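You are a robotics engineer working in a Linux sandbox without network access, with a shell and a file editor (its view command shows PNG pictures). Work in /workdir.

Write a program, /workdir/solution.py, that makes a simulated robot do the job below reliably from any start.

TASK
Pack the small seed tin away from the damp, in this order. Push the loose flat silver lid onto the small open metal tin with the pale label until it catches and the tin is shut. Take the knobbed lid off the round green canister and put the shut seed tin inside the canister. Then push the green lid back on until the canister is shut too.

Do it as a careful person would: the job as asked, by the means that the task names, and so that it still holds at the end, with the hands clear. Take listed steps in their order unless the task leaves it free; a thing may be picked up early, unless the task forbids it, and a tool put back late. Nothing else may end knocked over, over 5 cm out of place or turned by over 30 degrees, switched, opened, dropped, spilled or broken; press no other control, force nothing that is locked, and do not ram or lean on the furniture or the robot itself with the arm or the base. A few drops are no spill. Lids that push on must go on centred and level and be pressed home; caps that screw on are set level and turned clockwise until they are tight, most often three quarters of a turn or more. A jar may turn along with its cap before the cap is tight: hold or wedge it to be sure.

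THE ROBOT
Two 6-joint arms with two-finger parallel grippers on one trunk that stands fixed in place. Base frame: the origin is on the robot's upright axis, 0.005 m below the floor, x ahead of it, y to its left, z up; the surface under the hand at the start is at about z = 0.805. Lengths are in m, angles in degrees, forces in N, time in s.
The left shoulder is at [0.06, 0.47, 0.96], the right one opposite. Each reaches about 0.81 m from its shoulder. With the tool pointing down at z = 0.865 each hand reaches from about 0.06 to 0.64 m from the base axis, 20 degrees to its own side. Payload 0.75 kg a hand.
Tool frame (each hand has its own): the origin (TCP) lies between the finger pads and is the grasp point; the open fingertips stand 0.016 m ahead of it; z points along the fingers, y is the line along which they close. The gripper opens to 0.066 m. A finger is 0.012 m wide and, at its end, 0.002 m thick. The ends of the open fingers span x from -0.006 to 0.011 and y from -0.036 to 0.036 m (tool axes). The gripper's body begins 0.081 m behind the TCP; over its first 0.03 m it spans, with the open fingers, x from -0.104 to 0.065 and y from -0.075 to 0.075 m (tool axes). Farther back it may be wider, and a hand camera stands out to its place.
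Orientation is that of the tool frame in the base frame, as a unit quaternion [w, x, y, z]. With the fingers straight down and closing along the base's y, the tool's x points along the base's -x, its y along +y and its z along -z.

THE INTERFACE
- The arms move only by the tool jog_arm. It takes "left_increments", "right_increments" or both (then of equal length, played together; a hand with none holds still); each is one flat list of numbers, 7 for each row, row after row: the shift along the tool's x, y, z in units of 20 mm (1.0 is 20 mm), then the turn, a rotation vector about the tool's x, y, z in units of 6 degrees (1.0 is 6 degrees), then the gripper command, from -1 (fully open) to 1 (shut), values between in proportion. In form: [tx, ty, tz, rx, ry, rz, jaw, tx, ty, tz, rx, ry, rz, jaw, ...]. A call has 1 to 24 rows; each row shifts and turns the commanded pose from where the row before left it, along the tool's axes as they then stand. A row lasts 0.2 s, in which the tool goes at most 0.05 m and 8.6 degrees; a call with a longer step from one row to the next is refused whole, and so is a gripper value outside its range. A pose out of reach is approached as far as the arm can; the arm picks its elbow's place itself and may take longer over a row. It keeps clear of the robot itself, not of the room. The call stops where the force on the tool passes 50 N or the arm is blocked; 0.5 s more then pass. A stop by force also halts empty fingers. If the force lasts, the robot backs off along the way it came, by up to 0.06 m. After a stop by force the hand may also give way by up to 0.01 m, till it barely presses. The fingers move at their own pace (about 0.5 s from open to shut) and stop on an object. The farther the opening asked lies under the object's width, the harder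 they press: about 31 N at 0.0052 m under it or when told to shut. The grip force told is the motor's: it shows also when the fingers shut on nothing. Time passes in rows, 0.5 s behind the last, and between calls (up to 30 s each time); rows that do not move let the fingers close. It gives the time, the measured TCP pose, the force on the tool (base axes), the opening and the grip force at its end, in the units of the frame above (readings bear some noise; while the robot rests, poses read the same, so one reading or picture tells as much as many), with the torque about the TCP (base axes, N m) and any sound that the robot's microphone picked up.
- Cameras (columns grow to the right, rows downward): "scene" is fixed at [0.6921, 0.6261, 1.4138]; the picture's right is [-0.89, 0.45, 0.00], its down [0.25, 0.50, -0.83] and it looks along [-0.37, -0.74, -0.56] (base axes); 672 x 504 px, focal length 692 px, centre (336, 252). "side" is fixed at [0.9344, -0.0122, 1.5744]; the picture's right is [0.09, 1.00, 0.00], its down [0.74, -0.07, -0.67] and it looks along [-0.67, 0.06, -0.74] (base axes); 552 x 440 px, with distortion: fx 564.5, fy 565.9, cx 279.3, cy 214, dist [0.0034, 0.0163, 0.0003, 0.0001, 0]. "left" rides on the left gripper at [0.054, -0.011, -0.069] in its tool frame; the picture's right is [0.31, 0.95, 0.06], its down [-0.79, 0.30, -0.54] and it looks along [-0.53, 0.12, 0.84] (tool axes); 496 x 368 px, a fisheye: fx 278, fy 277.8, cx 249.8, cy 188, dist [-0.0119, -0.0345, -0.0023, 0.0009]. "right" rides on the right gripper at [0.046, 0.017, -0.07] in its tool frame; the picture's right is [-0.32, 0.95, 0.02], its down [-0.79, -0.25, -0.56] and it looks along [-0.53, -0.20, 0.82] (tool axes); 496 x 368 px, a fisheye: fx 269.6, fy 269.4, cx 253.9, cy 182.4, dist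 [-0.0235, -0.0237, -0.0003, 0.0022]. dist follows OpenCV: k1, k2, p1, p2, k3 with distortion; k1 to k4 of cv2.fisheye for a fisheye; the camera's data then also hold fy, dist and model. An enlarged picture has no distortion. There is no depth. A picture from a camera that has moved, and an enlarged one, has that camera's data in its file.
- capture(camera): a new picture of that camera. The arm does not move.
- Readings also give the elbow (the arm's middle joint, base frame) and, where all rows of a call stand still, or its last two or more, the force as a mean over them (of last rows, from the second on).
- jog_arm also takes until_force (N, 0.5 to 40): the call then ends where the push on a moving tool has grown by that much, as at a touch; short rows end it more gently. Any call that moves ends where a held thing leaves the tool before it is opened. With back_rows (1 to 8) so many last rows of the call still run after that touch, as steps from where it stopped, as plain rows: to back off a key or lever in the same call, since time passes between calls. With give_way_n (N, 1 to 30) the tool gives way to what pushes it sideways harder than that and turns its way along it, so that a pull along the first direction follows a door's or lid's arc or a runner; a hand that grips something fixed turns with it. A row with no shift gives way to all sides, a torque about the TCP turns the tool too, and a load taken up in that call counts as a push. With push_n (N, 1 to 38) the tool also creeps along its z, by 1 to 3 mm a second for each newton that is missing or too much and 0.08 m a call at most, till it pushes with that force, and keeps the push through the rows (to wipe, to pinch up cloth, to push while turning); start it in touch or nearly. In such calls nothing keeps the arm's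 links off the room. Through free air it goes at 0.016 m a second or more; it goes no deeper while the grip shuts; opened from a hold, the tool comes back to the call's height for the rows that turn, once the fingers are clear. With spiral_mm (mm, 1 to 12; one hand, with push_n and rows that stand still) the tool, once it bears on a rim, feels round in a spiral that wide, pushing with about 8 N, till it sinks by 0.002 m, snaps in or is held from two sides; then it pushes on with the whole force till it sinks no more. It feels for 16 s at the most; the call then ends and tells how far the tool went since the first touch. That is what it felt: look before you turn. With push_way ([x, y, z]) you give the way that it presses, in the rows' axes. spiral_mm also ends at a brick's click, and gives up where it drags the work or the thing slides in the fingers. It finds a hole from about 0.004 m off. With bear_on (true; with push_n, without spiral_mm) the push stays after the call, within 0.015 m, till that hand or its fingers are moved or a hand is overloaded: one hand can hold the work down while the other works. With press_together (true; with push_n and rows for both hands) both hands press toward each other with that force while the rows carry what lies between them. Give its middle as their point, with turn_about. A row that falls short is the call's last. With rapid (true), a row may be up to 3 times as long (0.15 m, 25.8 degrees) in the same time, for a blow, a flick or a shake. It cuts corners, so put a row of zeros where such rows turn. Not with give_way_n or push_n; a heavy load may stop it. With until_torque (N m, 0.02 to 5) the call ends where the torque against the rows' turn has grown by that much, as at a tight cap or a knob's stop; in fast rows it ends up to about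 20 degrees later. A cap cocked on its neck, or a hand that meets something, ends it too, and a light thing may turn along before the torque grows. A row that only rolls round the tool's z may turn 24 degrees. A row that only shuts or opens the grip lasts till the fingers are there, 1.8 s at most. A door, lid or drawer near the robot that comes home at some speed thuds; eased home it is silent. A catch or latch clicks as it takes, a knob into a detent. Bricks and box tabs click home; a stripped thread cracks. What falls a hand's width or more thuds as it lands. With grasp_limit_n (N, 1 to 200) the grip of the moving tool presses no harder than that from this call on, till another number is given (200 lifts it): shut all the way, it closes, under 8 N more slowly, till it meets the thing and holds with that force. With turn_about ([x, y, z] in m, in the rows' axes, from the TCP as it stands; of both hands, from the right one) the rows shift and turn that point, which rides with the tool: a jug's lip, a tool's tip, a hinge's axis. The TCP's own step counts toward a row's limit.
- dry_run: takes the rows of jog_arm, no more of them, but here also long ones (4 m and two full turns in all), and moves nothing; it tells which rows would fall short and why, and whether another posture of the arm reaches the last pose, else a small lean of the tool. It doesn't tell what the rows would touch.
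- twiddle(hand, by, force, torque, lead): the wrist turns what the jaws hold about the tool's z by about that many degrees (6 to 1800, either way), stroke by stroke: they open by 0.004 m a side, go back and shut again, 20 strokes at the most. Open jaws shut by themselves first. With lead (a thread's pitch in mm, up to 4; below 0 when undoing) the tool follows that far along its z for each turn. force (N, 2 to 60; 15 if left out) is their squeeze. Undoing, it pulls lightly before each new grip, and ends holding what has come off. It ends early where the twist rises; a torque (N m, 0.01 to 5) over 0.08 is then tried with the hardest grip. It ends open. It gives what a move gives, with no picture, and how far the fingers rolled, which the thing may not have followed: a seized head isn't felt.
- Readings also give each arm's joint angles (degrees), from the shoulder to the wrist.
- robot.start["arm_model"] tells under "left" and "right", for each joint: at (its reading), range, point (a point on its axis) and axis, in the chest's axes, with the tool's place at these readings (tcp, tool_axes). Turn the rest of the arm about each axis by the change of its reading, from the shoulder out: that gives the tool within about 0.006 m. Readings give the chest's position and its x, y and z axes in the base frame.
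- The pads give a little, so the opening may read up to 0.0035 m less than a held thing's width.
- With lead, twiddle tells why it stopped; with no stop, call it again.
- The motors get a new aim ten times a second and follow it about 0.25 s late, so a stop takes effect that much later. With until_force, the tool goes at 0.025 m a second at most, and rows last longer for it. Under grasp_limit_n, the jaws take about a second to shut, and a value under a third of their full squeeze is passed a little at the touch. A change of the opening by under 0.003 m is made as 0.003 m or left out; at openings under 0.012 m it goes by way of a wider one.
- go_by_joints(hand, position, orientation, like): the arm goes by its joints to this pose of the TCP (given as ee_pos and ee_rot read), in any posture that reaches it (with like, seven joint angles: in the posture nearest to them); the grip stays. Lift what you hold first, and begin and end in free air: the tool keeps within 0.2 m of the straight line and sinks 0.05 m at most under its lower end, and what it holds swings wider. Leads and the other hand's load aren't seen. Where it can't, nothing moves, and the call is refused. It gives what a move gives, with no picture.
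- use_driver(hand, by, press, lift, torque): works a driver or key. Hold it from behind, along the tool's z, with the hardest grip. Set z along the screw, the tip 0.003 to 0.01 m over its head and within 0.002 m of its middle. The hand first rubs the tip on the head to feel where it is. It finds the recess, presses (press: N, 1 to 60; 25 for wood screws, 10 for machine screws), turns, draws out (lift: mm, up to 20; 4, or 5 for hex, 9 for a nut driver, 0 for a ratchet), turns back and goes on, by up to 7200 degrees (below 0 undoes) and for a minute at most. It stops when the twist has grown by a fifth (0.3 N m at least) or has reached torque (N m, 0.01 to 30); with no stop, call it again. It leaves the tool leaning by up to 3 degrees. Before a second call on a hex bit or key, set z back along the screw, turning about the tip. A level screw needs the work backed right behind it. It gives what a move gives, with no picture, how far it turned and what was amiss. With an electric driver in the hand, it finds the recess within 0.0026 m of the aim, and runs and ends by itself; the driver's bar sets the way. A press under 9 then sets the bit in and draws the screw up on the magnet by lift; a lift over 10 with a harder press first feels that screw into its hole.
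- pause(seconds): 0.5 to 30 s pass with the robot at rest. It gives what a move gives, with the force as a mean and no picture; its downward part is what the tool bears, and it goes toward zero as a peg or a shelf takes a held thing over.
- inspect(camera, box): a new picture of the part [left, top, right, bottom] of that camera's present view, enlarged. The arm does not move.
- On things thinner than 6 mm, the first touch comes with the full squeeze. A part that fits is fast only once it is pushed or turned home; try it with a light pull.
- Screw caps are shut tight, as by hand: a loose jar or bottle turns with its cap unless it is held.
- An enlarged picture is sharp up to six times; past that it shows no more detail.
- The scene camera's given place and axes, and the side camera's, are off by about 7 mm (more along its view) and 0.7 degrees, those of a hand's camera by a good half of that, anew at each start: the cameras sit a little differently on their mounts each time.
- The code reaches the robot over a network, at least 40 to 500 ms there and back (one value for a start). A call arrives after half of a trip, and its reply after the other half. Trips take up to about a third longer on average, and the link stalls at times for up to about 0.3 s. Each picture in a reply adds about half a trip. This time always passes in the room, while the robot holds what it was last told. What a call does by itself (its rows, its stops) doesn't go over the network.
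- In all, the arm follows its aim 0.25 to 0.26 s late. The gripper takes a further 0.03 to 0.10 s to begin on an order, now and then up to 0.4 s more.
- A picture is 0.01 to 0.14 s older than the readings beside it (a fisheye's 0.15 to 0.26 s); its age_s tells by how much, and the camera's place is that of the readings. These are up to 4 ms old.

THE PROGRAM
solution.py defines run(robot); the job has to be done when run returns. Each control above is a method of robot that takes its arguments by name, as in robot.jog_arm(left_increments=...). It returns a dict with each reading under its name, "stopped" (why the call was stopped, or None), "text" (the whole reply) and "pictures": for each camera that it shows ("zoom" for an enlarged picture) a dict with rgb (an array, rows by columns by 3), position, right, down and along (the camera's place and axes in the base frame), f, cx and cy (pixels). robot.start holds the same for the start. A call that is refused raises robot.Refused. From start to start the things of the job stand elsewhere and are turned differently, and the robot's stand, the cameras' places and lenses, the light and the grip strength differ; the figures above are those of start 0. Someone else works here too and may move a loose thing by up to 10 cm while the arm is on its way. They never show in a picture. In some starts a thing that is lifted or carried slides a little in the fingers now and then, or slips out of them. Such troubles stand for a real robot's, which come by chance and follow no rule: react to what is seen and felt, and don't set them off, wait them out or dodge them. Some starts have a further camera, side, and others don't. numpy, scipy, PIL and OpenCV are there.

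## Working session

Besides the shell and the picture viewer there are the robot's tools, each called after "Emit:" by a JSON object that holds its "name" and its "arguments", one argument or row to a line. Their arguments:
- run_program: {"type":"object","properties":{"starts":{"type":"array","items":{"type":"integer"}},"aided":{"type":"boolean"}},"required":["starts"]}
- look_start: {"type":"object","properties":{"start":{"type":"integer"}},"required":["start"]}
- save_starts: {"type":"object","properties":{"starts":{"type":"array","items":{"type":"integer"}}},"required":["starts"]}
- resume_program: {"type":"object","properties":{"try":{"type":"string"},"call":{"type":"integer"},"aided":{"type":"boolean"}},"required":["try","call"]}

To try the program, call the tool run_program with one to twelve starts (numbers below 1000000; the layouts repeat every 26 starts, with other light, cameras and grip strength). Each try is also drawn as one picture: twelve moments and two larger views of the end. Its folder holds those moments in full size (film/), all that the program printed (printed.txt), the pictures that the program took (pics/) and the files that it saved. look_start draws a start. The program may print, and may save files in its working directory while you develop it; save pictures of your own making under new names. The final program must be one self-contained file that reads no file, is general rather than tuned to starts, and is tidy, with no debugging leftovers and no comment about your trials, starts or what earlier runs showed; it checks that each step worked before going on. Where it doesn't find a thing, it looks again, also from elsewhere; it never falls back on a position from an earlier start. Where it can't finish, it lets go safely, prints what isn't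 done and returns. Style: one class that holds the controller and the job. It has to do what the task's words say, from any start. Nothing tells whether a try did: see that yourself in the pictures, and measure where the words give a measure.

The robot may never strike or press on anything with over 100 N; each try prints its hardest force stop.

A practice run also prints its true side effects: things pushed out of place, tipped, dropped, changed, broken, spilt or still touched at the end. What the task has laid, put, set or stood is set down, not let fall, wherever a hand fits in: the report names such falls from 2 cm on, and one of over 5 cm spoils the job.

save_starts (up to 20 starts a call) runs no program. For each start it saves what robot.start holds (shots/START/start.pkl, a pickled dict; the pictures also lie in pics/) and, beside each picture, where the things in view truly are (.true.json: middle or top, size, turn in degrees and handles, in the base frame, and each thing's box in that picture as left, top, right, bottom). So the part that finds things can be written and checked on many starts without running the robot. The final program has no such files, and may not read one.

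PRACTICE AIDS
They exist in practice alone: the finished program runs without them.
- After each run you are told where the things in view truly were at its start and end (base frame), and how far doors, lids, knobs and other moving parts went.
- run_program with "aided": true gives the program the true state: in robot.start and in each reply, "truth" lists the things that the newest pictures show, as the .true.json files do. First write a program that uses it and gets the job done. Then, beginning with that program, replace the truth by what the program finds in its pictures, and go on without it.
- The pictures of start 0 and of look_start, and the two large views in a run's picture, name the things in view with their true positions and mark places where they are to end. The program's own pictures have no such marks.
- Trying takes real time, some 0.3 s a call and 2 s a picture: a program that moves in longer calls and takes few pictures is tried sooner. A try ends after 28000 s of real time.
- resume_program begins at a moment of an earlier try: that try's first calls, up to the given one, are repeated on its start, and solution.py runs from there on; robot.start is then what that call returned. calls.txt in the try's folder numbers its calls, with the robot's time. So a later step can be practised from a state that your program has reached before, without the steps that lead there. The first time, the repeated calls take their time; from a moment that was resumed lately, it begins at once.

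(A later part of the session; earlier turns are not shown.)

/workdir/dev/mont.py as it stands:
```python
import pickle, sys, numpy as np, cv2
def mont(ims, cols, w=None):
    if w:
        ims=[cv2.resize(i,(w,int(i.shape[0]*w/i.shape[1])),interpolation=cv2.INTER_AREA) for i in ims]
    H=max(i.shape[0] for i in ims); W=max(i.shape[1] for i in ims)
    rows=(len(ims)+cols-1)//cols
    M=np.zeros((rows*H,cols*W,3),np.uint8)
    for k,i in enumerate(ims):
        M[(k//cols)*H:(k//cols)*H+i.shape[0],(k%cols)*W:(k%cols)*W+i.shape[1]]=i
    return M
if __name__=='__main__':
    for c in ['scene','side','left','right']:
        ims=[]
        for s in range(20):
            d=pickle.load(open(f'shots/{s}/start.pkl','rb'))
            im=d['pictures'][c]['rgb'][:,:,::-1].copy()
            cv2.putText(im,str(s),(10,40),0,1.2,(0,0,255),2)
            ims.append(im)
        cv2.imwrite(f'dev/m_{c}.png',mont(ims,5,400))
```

View /workdir/dev/m_right.png

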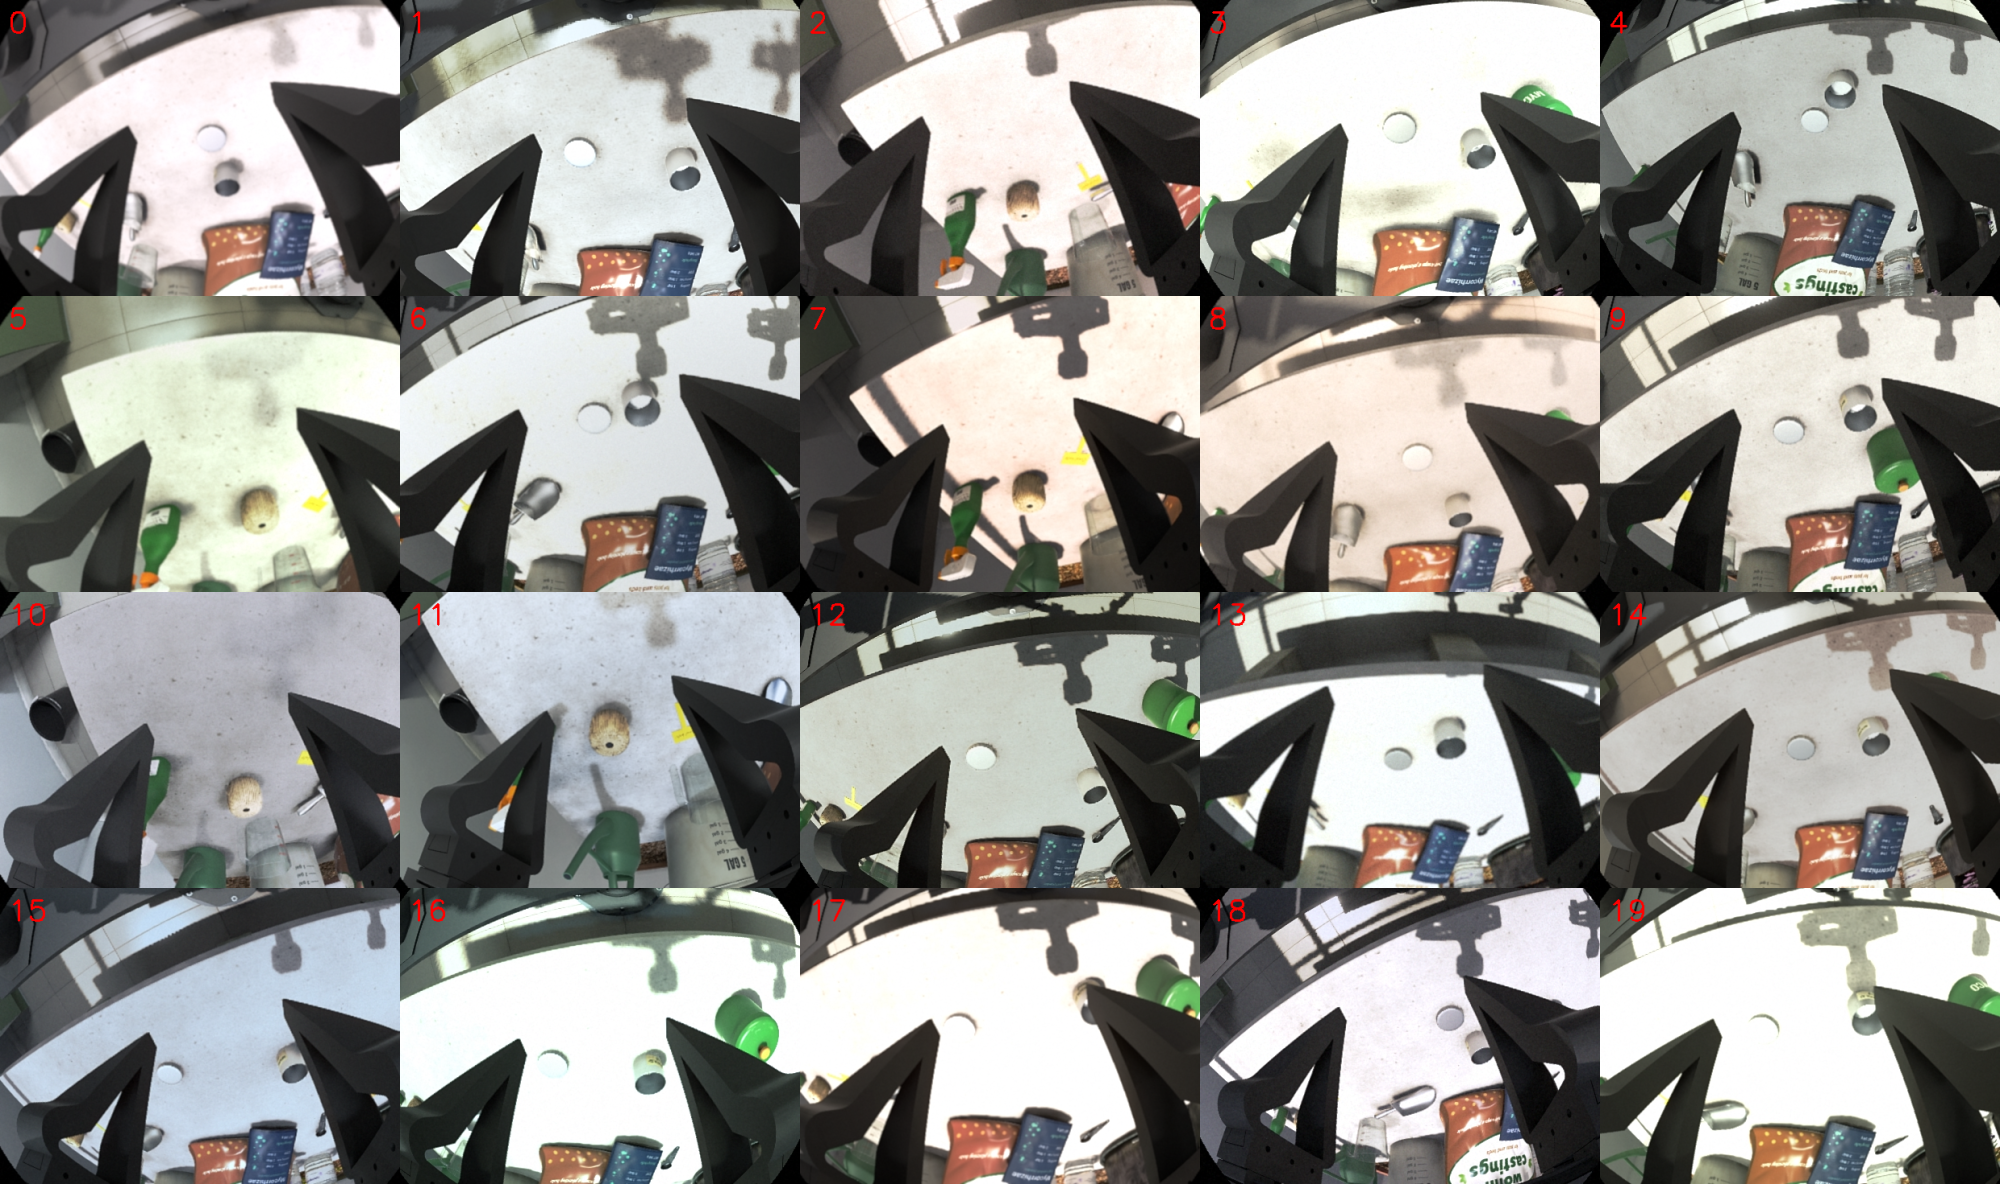

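```bash
cd /workdir; cat > dev/lib0.py <<'E'
import pickle, numpy as np, cv2
from scipy.spatial.transform import Rotation as Rot
np.set_printoptions(precision=4, suppress=True, linewidth=200)
SH={'left':np.array([0.06,0.47,0.96]),'right':np.array([0.06,-0.47,0.96])}
def q2R(q): return Rot.from_quat([q[1],q[2],q[3],q[0]]).as_matrix()
def aim(hand,p,lean=0,roll=0):
    d=np.array(p[:2])-SH[hand][:2]; a=np.arctan2(d[1],d[0])
    return (Rot.from_euler('z',a)*Rot.from_euler('y',np.pi-np.radians(lean))*Rot.from_euler('z',np.radians(roll))).as_matrix()
class X:
    def __init__(s,robot):
        s.r=robot; s.last=robot.start; s.log=[]; s.T={}; s.note(robot.start,'start')
        s.cmd={h:s.pose(h) for h in SH}; s.jaw={h:(-1 if robot.start[h+'_finger_force']<3 else 1) for h in SH}
    def note(s,rep,tag):
        if 'left_ee_pos' in rep: s.last=rep
        t=rep.get('truth')
        if t:
            for th in (t['things'] if isinstance(t,dict) else t): s.T[th['name']]=th
        s.log.append((tag,rep)); return rep
    def pose(s,h): return np.array(s.last[h+'_ee_pos']),q2R(s.last[h+'_ee_rot'])
    def rows(s,h,p,R,step=0.03,ang=7,jaw=None,n=None):
        p0,R0=s.cmd[h]; rv=Rot.from_matrix(R0.T@R).as_rotvec()
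        if jaw is not None: s.jaw[h]=jaw
        n=n or max(1,int(np.ceil(max(np.linalg.norm(p-p0)/step,np.degrees(np.linalg.norm(rv))/ang))))
        out=[]
        for i in range(n):
            Ri=R0@Rot.from_rotvec(rv*i/n).as_matrix()
            out.append(list(Ri.T@(p-p0)/n/0.02)+list(np.degrees(rv)/n/6)+[s.jaw[h]])
        return out
    def show(s,h,tag=''):
        r=s.last; p,R=s.pose(h); pc,Rc=s.cmd[h]
        extra=[l for l in r['text'].split('\n') if not l.startswith(('left_','right_','chest','time_s','truth'))]
        print(f"{tag} t={r['time_s']:.1f} {h} p={p} p-cmd={np.round((p-pc)*1000,1)} rot={np.round(np.degrees(Rot.from_matrix(R@Rc.T).as_rotvec()),1)} F={r[h+'_contact_force']} T={r[h+'_ft_torque']} w={r[h+'_grip_width']} g={r[h+'_finger_force']} stop={r['stopped']}",str(extra)[:400])
    def move(s,h,p,R=None,tag='',hold=0,step=0.03,jaw=None,n=None,**kw):
        p=np.array(p,float); R=s.cmd[h][1] if R is None else R
        rows=s.rows(h,p,R,step=step,jaw=jaw,n=n); rows+=[[0]*6+[s.jaw[h]]]*hold
        for i in range(0,len(rows),24):
            rep=s.note(s.r.jog_arm(**{h+'_increments':[float(v) for r in rows[i:i+24] for v in r]},**kw),'jog '+tag)
            if rep['stopped']: break
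        s.cmd[h]=(p,R); s.show(h,tag); return rep
    def cap(s,c,tag=''): return s.note(s.r.capture(camera=c),'cap '+c+' '+tag)['pictures'][c]
    def ins(s,c,box,tag=''): return s.note(s.r.inspect(camera=c,box=[int(b) for b in box]),'ins '+c+' '+tag)['pictures']['zoom']
    def zoom(s,c,P,half,tag=''):
        cam=s.r.start['pictures'].get(c) or s.cap(c)
        d=np.array(P)-cam['position']; z=d@cam['along']; u=cam['cx']+cam['f']*(d@cam['right'])/z; v=cam['cy']+cam['f']*(d@cam['down'])/z
        r=cam['f']*half/z; H,W=cam['rgb'].shape[:2]
        return s.ins(c,[max(0,u-r),max(0,v-r),min(W,u+r),min(H,v+r)],tag)
    def tr(s,*names):
        for n in names or ['marigold seed tin','tin lid','storage tin','lid']:
            t=s.T.get(n)
            if t: print('     T',n,t['centre'],'yaw',t['yaw'],'tilt',t['tilt'],t['foot_top_z'])
    def save(s): pickle.dump(s.log,open('log.pkl','wb'))
def run(robot):
    x=X(robot)
    try: exp(x)
    finally: x.save()
E
cat > dev/e1.py <<'E'
def exp(x):
    print(str(x.r.start.get('truth'))[:300])
    L=np.array(x.T['tin lid']['centre']); T=np.array(x.T['marigold seed tin']['centre']); K=np.array(x.T['lid']['handles'][0])
    x.zoom('scene',L,0.05); x.zoom('scene',T,0.05); x.zoom('side',K-[0,0,0.04],0.09)
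    h='right'
    rep=x.move(h,L+[0,0,0.10],aim(h,L),'above lid')
    print(rep['text'][:1500]); print(rep.keys(), rep['pictures'].keys())
    x.move(h,x.cmd[h][0],tag='zero')
    x.move(h,x.cmd[h][0],tag='zero')
    x.cap(h)
    x.move(h,L+[0,0,0.07],tag='lower')
    p=x.cap(h)
    z=x.ins(h,[130,50,380,300]); print({k:(v if k!='rgb' else v.shape) for k,v in z.items()}); print(x.log[-1][1]['text'][:800])
    x.zoom('scene',x.pose(h)[0]+[0,0,0.02],0.09)
    x.zoom('side',x.pose(h)[0]+[0,0,0.02],0.09)
    for d in ([0.002,0,0],[0.002,0,0],[0.002,0,0],[-0.002,0,0],[-0.002,0,0],[-0.002,0,0],[0,0,0.002],[0,0,0.002],[0,0,0.002],[0,0,0.002],[0,0,-0.002],[0,0,-0.002],[0,0,-0.002]):
        x.move(h,x.cmd[h][0]+d,tag=str(d))
    h='left'
    x.move(h,K+[0,0,0.06],aim(h,K),'above knob')
    x.cap(h)
    x.zoom('side',x.pose(h)[0]+[0,0,0.0],0.09)
E
cat dev/lib0.py dev/e1.py > solution.py
```

```text
(no output)
```

Emit:
{"name": "run_program", "arguments": {
  "starts": [0],
  "aided": true
}}

```text
start 0: the program ran to its end; ended at 33 s after 28 calls; force stops 0; side effects: none; picture: runs/003_start0/film.png
truly, at the start (base frame, m): marigold seed tin middle [0.548, -0.152, 0.834], turned 11.0 degrees; storage tin middle [0.526, 0.196, 0.85], turned 8.0 degrees; lid middle [0.526, 0.196, 0.903], turned 8.0 degrees; tin lid middle [0.451, -0.155, 0.811], turned -57.0 degrees
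truly, at the end (base frame, m): marigold seed tin middle [0.548, -0.152, 0.834], turned 11.0 degrees; storage tin middle [0.526, 0.196, 0.85], turned 8.0 degrees; tin lid middle [0.451, -0.155, 0.811], turned -57.0 degrees; lid middle [0.526, 0.196, 0.903], turned 8.0 degrees; measuring spoon middle [0.794, 0.144, 0.809], turned -53.0 degrees; dry leaf middle [0.742, 0.401, 0.807], turned -21.0 degrees; mycorrhizae pouch middle [0.784, -0.021, 0.859], turned -119.0 degrees; potting scoop middle [0.641, -0.466, 0.826], turned -31.0 degrees; pouch top middle [0.844, -0.055, 0.932]
83 ] p-cmd=[0.3 1.  2. ] rot=[ 0.3  0.1 -0.1] F=[-6.9, -6.6, -1.3] T=[0.13, -0.34, 0.03] w=0.066 g=0.1 stop=None ["right joints allow a turn about the tool's z of: [170.0, -170.0]"]
[-0.002, 0, 0] t=18.8 right p=[ 0.4553 -0.154   0.883 ] p-cmd=[2.3 1.  2. ] rot=[ 0.3  0.1 -0.1] F=[5.3, 2.6, 2.5] T=[-0.07, -0.04, 0.03] w=0.066 g=0.0 stop=None ["right joints allow a turn about the tool's z of: [170.0, -170.0]"]
[-0.002, 0, 0] t=20.0 right p=[ 0.4525 -0.1548  0.8797] p-cmd=[ 1.5  0.2 -1.3] rot=[0.1 0.4 0. ] F=[9.5, 6.7, 3.7] T=[-0.31, 0.28, 0.05] w=0.066 g=0.1 stop=None ["right joints allow a turn about the tool's z of: [170.0, -170.0]"]
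[0, 0, 0.002] t=21.2 right p=[ 0.4523 -0.1547  0.8796] p-cmd=[ 1.3  0.3 -3.4] rot=[0.1 0.4 0. ] F=[7.9, 5.4, 0.4] T=[-0.1, -0.02, 0.04] w=0.066 g=0.0 stop=None ["right joints allow a turn about the tool's z of: [170.0, -170.0]"]
[0, 0, 0.002] t=22.5 right p=[ 0.4517 -0.1545  0.8797] p-cmd=[ 0.7  0.5 -5.3] rot=[-0.1  0.6  0. ] F=[2.5, 0.4, -1.9] T=[0.22, -0.39, 0.06] w=0.066 g=0.0 stop=None ["right joints allow a turn about the tool's z of: [170.0, -170.0]"]
[0, 0, 0.002] t=23.6 right p=[ 0.4513 -0.1548  0.8797] p-cmd=[ 0.3  0.2 -7.3] rot=[-0.1  0.7  0. ] F=[2.2, 2.0, -2.3] T=[0.24, -0.42, 0.04] w=0.066 g=0.1 stop=None ["right joints allow a turn about the tool's z of: [170.0, -170.0]"]
[0, 0, 0.002] t=24.9 right p=[ 0.4509 -0.1554  0.8797] p-cmd=[-0.1 -0.4 -9.3] rot=[-0.3  0.8  0. ] F=[3.6, 2.9, -3.4] T=[0.22, -0.39, 0.06] w=0.066 g=0.2 stop=None ["right joints allow a turn about the tool's z of: [170.0, -170.0]"]
[0, 0, -0.002] t=26.1 right p=[ 0.4509 -0.1554  0.8797] p-cmd=[-0.1 -0.4 -7.3] rot=[-0.3  0.8  0. ] F=[3.3, 2.0, -2.4] T=[0.09, -0.25, 0.06] w=0.066 g=0.1 stop=None ["right joints allow a turn about the tool's z of: [170.0, -170.0]"]
[0, 0, -0.002] t=27.3 right p=[ 0.4509 -0.1554  0.8797] p-cmd=[-0.1 -0.4 -5.3] rot=[-0.3  0.8  0. ] F=[4.4, 3.4, -0.1] T=[-0.19, 0.1, -0.02] w=0.066 g=0.1 stop=None ["right joints allow a turn about the tool's z of: [170.0, -170.0]"]
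[0, 0, -0.002] t=28.5 right p=[ 0.4512 -0.1551  0.8797] p-cmd=[ 0.2 -0.1 -3.3] rot=[-0.3  0.8  0. ] F=[7.4, 6.0, 1.9] T=[-0.34, 0.32, 0.02] w=0.066 g=0.0 stop=None ["right joints allow a turn about the tool's z of: [170.0, -170.0]"]
above knob t=31.5 left p=[0.5249 0.1967 0.9813] p-cmd=[-1.1  0.7  1.3] rot=[-0.3  0.1  0.4] F=[-22.6, 13.4, -6.9] T=[-0.19, -0.21, 0.0] w=0.066 g=0.1 stop=None ["left joints allow a turn about the tool's z of: [170.0, -170.0]"]
```

```bash
cd /workdir; ls runs/003_start0 runs/003_start0/pics; cut -c1-330 runs/003_start0/printed.txt | head -50; head -8 runs/003_start0/calls.txt | cut -c1-200
```

```text
runs/003_start0:
calls.txt
film
film.png
log.pkl
pics
printed.txt
solution.py

runs/003_start0/pics:
000_left.json
000_left.png
000_right.json
000_right.png
000_scene.json
000_scene.png
000_side.json
000_side.png
001_zoom.json
001_zoom.png
002_zoom.json
002_zoom.png
003_zoom.json
003_zoom.png
008_right.json
008_right.png
010_right.json
010_right.png
012_zoom.json
012_zoom.png
013_zoom.json
013_zoom.png
014_zoom.json
014_zoom.png
032_left.json
032_left.png
033_zoom.json
033_zoom.png
[{'name': 'marigold seed tin', 'centre': [0.548, -0.152, 0.834], 'size': [0.054, 0.054, 0.058], 'yaw': 11.0, 'tilt': 0, 'foot_top_z': [0.805, 0.863]}, {'name': 'storage tin', 'centre': [0.526, 0.196, 0.85], 'size': [0.096, 0.096, 0.09], 'yaw': 8.0, 'tilt': 0, 'foot_top_z': [0.805, 0.895]}, {'name': 
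above lid t=5.1 right p=[ 0.4458 -0.1552  0.9133] p-cmd=[-5.2 -0.2  2.3] rot=[ 0.1  0.3 -0.1] F=[-13.9, -11.2, -1.2] T=[-0.22, 0.46, -0.02] w=0.066 g=0.1 stop=None ["right joints allow a turn about the tool's z of: [170.0, -170.0]"]
time_s: 5.1
left_ee_pos: [0.2648, 0.119, 1.0809]
left_ee_rot: [-0.004, 0.001, 1.0, 0.006]
left_contact_force: [-3.6, 6.9, -5.2]
left_ft_torque: [-0.28, -0.08, -0.02]
left_grip_width: 0.066
left_finger_force: 0.1
left_joint angles: [59.7, 10.1, 0.0, 73.1, 0.0, 97.6, 59.6]
left_elbow: [0.1159, 0.3739, 1.2451]
right_ee_pos: [0.4458, -0.1552, 0.9133]
right_ee_rot: [-0.002, -0.332, 0.943, 0.002]
right_contact_force: [-13.9, -11.2, -1.2]
right_ft_torque: [-0.22, 0.46, -0.02]
right_grip_width: 0.066
right_finger_force: 0.1
right_joint angles: [39.1, 31.5, 0.0, 72.3, 0.3, 76.5, 0.2]
right_elbow: [0.2209, -0.3387, 1.1849]
right joints allow a turn about the tool's z of: [170.0, -170.0]
chest position: [-0.0001, 0.0001, 0.96]
chest axes: [[1.0, 0.0, 0.0], [0.0, 1.0, 0.0], [0.0, 0.0, 1.0]]
dict_keys(['stopped', 'text', 'time_s', 'left_ee_pos', 'left_ee_rot', 'left_contact_force', 'left_ft_torque', 'left_grip_width', 'left_finger_force', 'left_joint angles', 'left_elbow', 'right_ee_pos', 'right_ee_rot', 'right_contact_force', 'right_ft_torque', 'right_grip_width', 'right_finger_force', 'right_joint angles', 'right_
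zero t=6.3 right p=[ 0.4472 -0.1553  0.9135] p-cmd=[-3.8 -0.3  2.5] rot=[ 0.1  0.3 -0.1] F=[-14.3, -11.1, -0.2] T=[-0.24, 0.41, -0.07] w=0.066 g=0.0 stop=None ["right joints allow a turn about the tool's z of: [170.0, -170.0]"]
zero t=7.5 right p=[ 0.4472 -0.1553  0.9135] p-cmd=[-3.8 -0.3  2.5] rot=[ 0.1  0.3 -0.1] F=[-15.6, -10.9, -0.5] T=[-0.25, 0.4, -0.04] w=0.066 g=0.1 stop=None ["right joints allow a turn about the tool's z of: [170.0, -170.0]"]
lower t=9.7 right p=[ 0.4511 -0.1525  0.8871] p-cmd=[0.1 2.5 6.1] rot=[ 0.5 -0.2  0. ] F=[3.2, 2.8, 7.1] T=[-0.34, 0.3, 0.0] w=0.066 g=0.1 stop=None ["right joints allow a turn about the tool's z of: [170.0, -170.0]"]
{'position': array([ 0.403 , -0.1693,  0.9563]), 'right': array([-0.3458,  0.9382, -0.0167]), 'down': array([0.7676, 0.293 , 0.5701]), 'along': array([ 0.5397,  0.1843, -0.8214]), 'f': 440.9, 'cx': 245.1, 'cy': 265.4, 'age_s': 0.188, 'rgb': (496, 496, 3)}
1.64 times; it has an f, cx and cy of its own
[0.002, 0, 0] t=13.9 right p=[ 0.4515 -0.1537  0.8835] p-cmd=[-1.5  1.3  2.5] rot=[0.4 0.  0. ] F=[-11.3, -8.4, 0.4] T=[0.02, -0.12, 0.0] w=0.066 g=0.0 stop=None ["right joints allow a turn about the tool's z of: [170.0, -170.0]"]
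[0.002, 0, 0] t=15.2 right p=[ 0.4532 -0.1538  0.8823] p-cmd=[-1.8  1.2  1.3] rot=[ 0.3  0.1 -0.1] F=[-16.8, -12.0, -1.3] T=[0.22, -0.4, 0.02] w=0.066 g=0.1 stop=None ["right joints allow a turn about the tool's z of: [170.0, -170.0]"]
[0.002, 0, 0] t=16.4 right p=[ 0.4553 -0.154   0.883 ] p-cmd=[-1.7  1.   2. ] rot=[ 0.3  0.1 -0.1] F=[-16.9, -12.1, -2.3] T=[0.21, -0.4, 0.03] w=0.066 g=0.1 stop=None ["right joints allow a turn about the tool's z of: [170.0, -170.0]"]
[-0.002, 0, 0] t=17.6 right p=[ 0.4553 -0.154   0.883 ] p-cmd=[0.3 1.  2. ] rot=[ 0.3  0.1 -0.1] F=[-6.9, -6.6, -1.3] T=[0.13, -0.34, 0.03] w=0.066 g=0.1 stop=None ["right joints allow a turn about the tool's z of: [170.0, -170.0]"]
[-0.002, 0, 0] t=18.8 right p=[ 0.4553 -0.154   0.883 ] p-cmd=[2.3 1.  2. ] rot=[ 0.3  0.1 -0.1] F=[5.3, 2.6, 2.5] T=[-0.07, -0.04, 0.03] w=0.066 g=0.0 stop=None ["right joints allow a turn about the tool's z of: [170.0, -170.0]"]
[-0.002, 0, 0] t=20.0 right p=[ 0.4525 -0.1548  0.8797] p-cmd=[ 1.5  0.2 -1.3] rot=[0.1 0.4 0. ] F=[9.5, 6.7, 3.7] T=[-0.31, 0.28, 0.05] w=0.066 g=0.1 stop=None ["right joints allow a turn about the tool's z of: [170.0, -170.0]"]
[0, 0, 0.002] t=21.2 right p=[ 0.4523 -0.1547  0.8796] p-cmd=[ 1.3  0.3 -3.4] rot=[0.1 0.4 0. ] F=[7.9, 5.4, 0.4] T=[-0.1, -0.02, 0.04] w=0.066 g=0.0 stop=None ["right joints allow a turn about the tool's z of: [170.0, -170.0]"]
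[0, 0, 0.002] t=22.5 right p=[ 0.4517 -0.1545  0.8797] p-cmd=[ 0.7  0.5 -5.3] rot=[-0.1  0.6  0. ] F=[2.5, 0.4, -1.9] T=[0.22, -0.39, 0.06] w=0.066 g=0.0 stop=None ["right joints allow a turn about the tool's z of: [170.0, -170.0]"]
[0, 0, 0.002] t=23.6 right p=[ 0.4513 -0.1548  0.8797] p-cmd=[ 0.3  0.2 -7.3] rot=[-0.1  0.7  0. ] F=[2.2, 2.0, -2.3] T=[0.24, -0.42, 0.04] w=0.066 g=0.1 stop=None ["right joints allow a turn about the tool's z of: [170.0, -170.0]"]
[0, 0, 0.002] t=24.9 right p=[ 0.4509 -0.1554  0.8797] p-cmd=[-0.1 -0.4 -9.3] rot=[-0.3  0.8  0. ] F=[3.6, 2.9, -3.4] T=[0.22, -0.39, 0.06] w=0.066 g=0.2 stop=None ["right joints allow a turn about the tool's z of: [170.0, -170.0]"]
[0, 0, -0.002] t=26.1 right p=[ 0.4509 -0.1554  0.8797] p-cmd=[-0.1 -0.4 -7.3] rot=[-0.3  0.8  0. ] F=[3.3, 2.0, -2.4] T=[0.09, -0.25, 0.06] w=0.066 g=0.1 stop=None ["right joints allow a turn about the tool's z of: [170.0, -170.0]"]
[0, 0, -0.002] t=27.3 right p=[ 0.4509 -0.1554  0.8797] p-cmd=[-0.1 -0.4 -5.3] rot=[-0.3  0.8  0. ] F=[4.4, 3.4, -0.1] T=[-0.19, 0.1, -0.02] w=0.066 g=0.1 stop=None ["right joints allow a turn about the tool's z of: [170.0, -170.0]"]
[0, 0, -0.002] t=28.5 right p=[ 0.4512 -0.1551  0.8797] p-cmd=[ 0.2 -0.1 -3.3] rot=[-0.3  0.8  0. ] F=[7.4, 6.0, 1.9] T=[-0.34, 0.32, 0.02] w=0.066 g=0.0 stop=None ["right joints allow a turn about the tool's z of: [170.0, -170.0]"]
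above knob t=31.5 left p=[0.5249 0.1967 0.9813] p-cmd=[-1.1  0.7  1.3] rot=[-0.3  0.1  0.4] F=[-22.6, 13.4, -6.9] T=[-0.19, -0.21, 0.0] w=0.066 g=0.1 stop=None ["left joints allow a turn about the tool's z of: [170.0, -170.0]"]
1 0.3 s inspect
2 1.0 s inspect
3 1.8 s inspect
4 5.1 s jog_arm
5 6.3 s jog_arm
6 7.5 s jog_arm
7 8.0 s capture
8 9.7 s jog_arm
```

```bash
cd /workdir; cat > dev/mm.py <<'E'
import sys, cv2, glob, os
sys.path.insert(0,'/workdir/dev')
from mont import mont
# usage: mm.py cols width files...
cols=int(sys.argv[1]); w=int(sys.argv[2]); ims=[]
for f in sys.argv[3:]:
    im=cv2.imread(f); im=cv2.resize(im,(w,int(im.shape[0]*w/im.shape[1])),interpolation=cv2.INTER_AREA); cv2.putText(im,os.path.basename(f)[:-4],(4,14),0,0.5,(0,0,255),1); ims.append(im)
cv2.imwrite('/workdir/dev/v.png',mont(ims,cols))
E
cd runs/003_start0/pics; python3 /workdir/dev/mm.py 3 560 001*.png 002*.png 003*.png 010*.png 012*.png 013*.png 014*.png 032*.png 033*.png; cat 001_zoom.json 012_zoom.json 010_right.json; python3 -c "
import cv2,glob
for f in sorted(glob.glob('*zoom.png')): print(f,cv2.imread(f).shape)"
```

```text
{"position": [0.6921, 0.6261, 1.4138], "right": [-0.894, 0.4481, 0.0], "down": [0.2518, 0.5025, -0.8271], "along": [-0.3706, -0.7394, -0.562], "f": 5057.3, "cx": 1019.0, "cy": 29.2, "age_s": 0.017}{"position": [0.403, -0.1693, 0.9563], "right": [-0.3458, 0.9382, -0.0167], "down": [0.7676, 0.293, 0.5701], "along": [0.5397, 0.1843, -0.8214], "f": 440.9, "cx": 245.1, "cy": 265.4, "age_s": 0.188}{"position": [0.403, -0.1693, 0.9563], "right": [-0.3458, 0.9382, -0.0167], "down": [0.7676, 0.293, 0.5701], "along": [0.5397, 0.1843, -0.8214], "f": 269.6, "cx": 253.9, "cy": 182.4, "fy": 269.4, "dist": [-0.0235, -0.0237, -0.0003, 0.0022], "model": "fisheye", "age_s": 0.215}001_zoom.png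 (504, 672, 3)
002_zoom.png (504, 672, 3)
003_zoom.png (443, 552, 3)
012_zoom.png (496, 496, 3)
013_zoom.png (504, 672, 3)
014_zoom.png (443, 552, 3)
033_zoom.png (443, 552, 3)
```

View /workdir/dev/v.png

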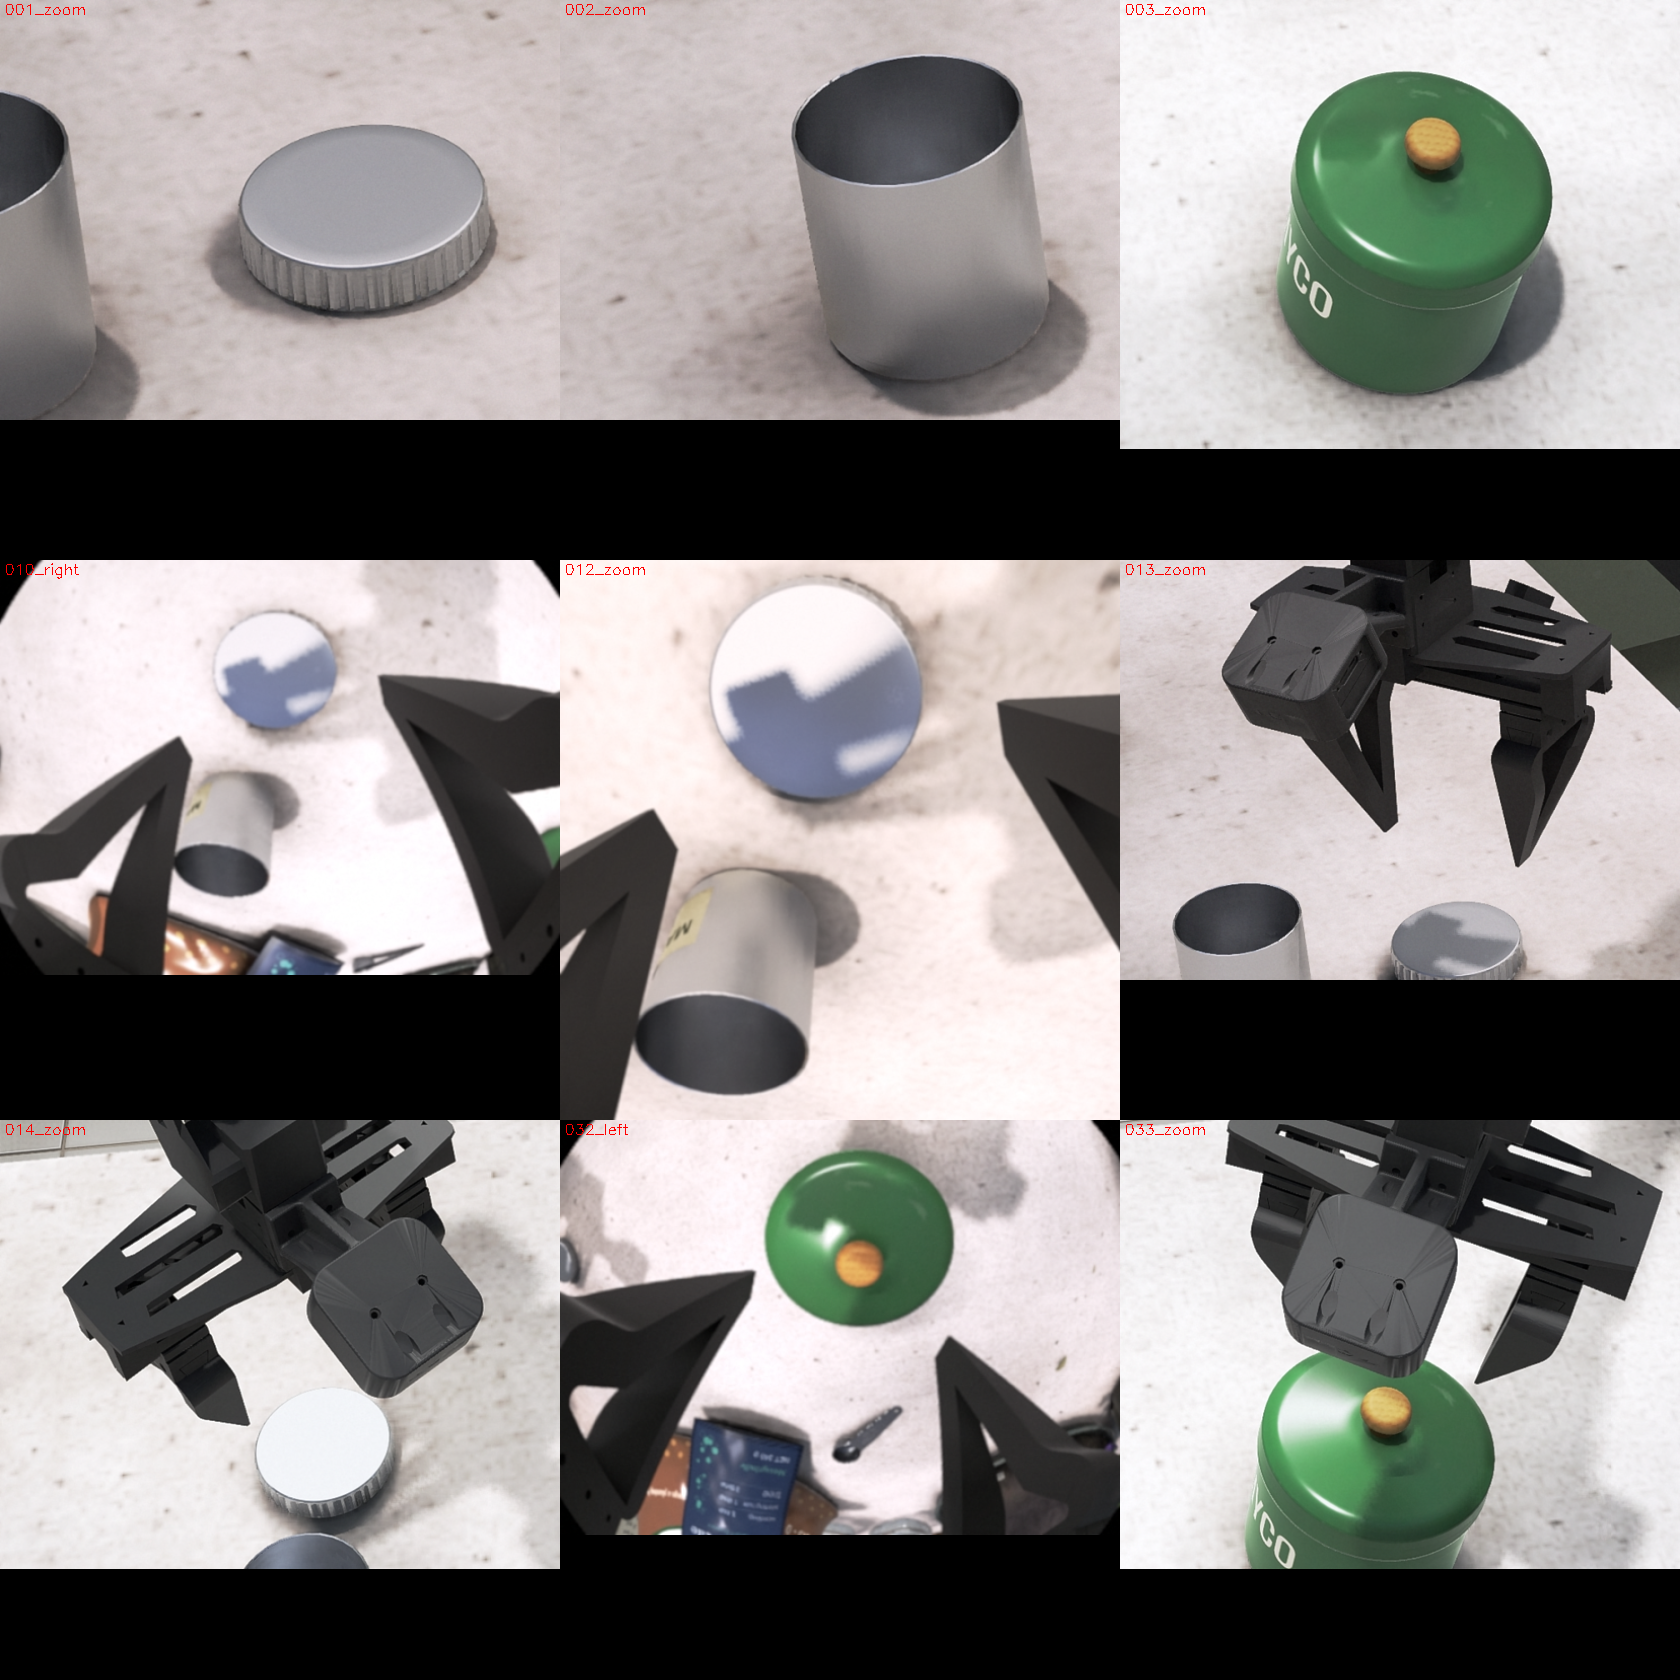

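```bash
cd /workdir; cat > dev/vis0.py <<'E'
import numpy as np, cv2, pickle, json
from scipy.spatial.transform import Rotation as Rot
np.set_printoptions(precision=4, suppress=True, linewidth=200)
def q2R(q): return Rot.from_quat([q[1],q[2],q[3],q[0]]).as_matrix()
class View:
    def __init__(s,pic):
        s.rgb=np.asarray(pic['rgb']); s.p=np.array(pic['position'],float)
        u,_,vt=np.linalg.svd(np.array([pic['right'],pic['down'],pic['along']],float).T); s.R=u@vt
        s.f=np.array([pic['f'],pic.get('fy',pic['f'])]); s.c=np.array([pic['cx'],pic['cy']],float)
        s.model=pic.get('model'); s.k=np.array(pic.get('dist',[]),float)
    def proj(s,P):
        q=(np.asarray(P)-s.p)@s.R
        if s.model=='fisheye':
            r=np.hypot(q[...,0],q[...,1])+1e-12; t=np.arctan2(r,q[...,2]); t2=t*t; k=s.k
            xy=q[...,:2]*(t*(1+t2*(k[0]+t2*(k[1]+t2*(k[2]+t2*k[3]))))/r)[...,None]
        else:
            xy=q[...,:2]/np.maximum(q[...,2:],1e-4)
            if len(s.k):
                k=s.k; x,y=xy[...,0],xy[...,1]; r2=x*x+y*y; g=1+r2*(k[0]+r2*(k[1]+r2*k[4]))
                xy=np.stack([x*g+2*k[2]*x*y+k[3]*(r2+2*x*x),y*g+k[2]*(r2+2*y*y)+2*k[3]*x*y],-1)
        return xy*s.f+s.c
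    def to_tool(s,rep,h):
        R=q2R(rep[h+'_ee_rot']); s.p=R.T@(s.p-rep[h+'_ee_pos']); s.R=R.T@s.R; return s
def start(s): return pickle.load(open(f'/workdir/shots/{s}/start.pkl','rb'))
E
cat > dev/f1.py <<'E'
from vis0 import *; from mont import mont
ims=[];P=[]
for s in range(40):
  for h in ['left','right']:
    d=start(s); v=View(d['pictures'][h]).to_tool(d,h); P.append(np.r_[v.p,v.R[:,2],v.R[:,0],v.f[0]])
    if s in (0,1,12,13):
        im=cv2.resize(((v.rgb[:,:,::-1]/255.)**0.5*255).astype(np.uint8),None,fx=2,fy=2,interpolation=cv2.INTER_CUBIC)
        for sg in (-1,1):
            for p in ([-.006,.033,.016],[.006,.033,.016],[0,.033,0],[0,0.033,-0.02],[0,0.033,-0.04]):
                u=v.proj(np.array(p)*[1,sg,1])*2+0.5; cv2.circle(im,tuple(int(a) for a in u),2,(0,0,255),-1)
        ims.append(im[150:600])
P=np.array(P); print(P[::2].min(0),P[::2].max(0),P[1::2].min(0),P[1::2].max(0),sep='\n')
cv2.imwrite('v.png',mont(ims,2,800))
E
cd dev; python3 f1.py
```

```text
[  0.0425  -0.0193  -0.0734  -0.6465   0.0793   0.7483   0.1627   0.9332  -0.0967 253.1   ]
[  0.0545  -0.0072  -0.067   -0.5179   0.223    0.8507   0.3593   0.986    0.0715 295.6   ]
[  0.0469   0.007   -0.0728  -0.6485  -0.2318   0.7492  -0.3661   0.9306  -0.1041 257.    ]
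[  0.0588   0.0212  -0.0669  -0.5048  -0.0808   0.8476  -0.1368   0.9906   0.0788 289.5   ]
```

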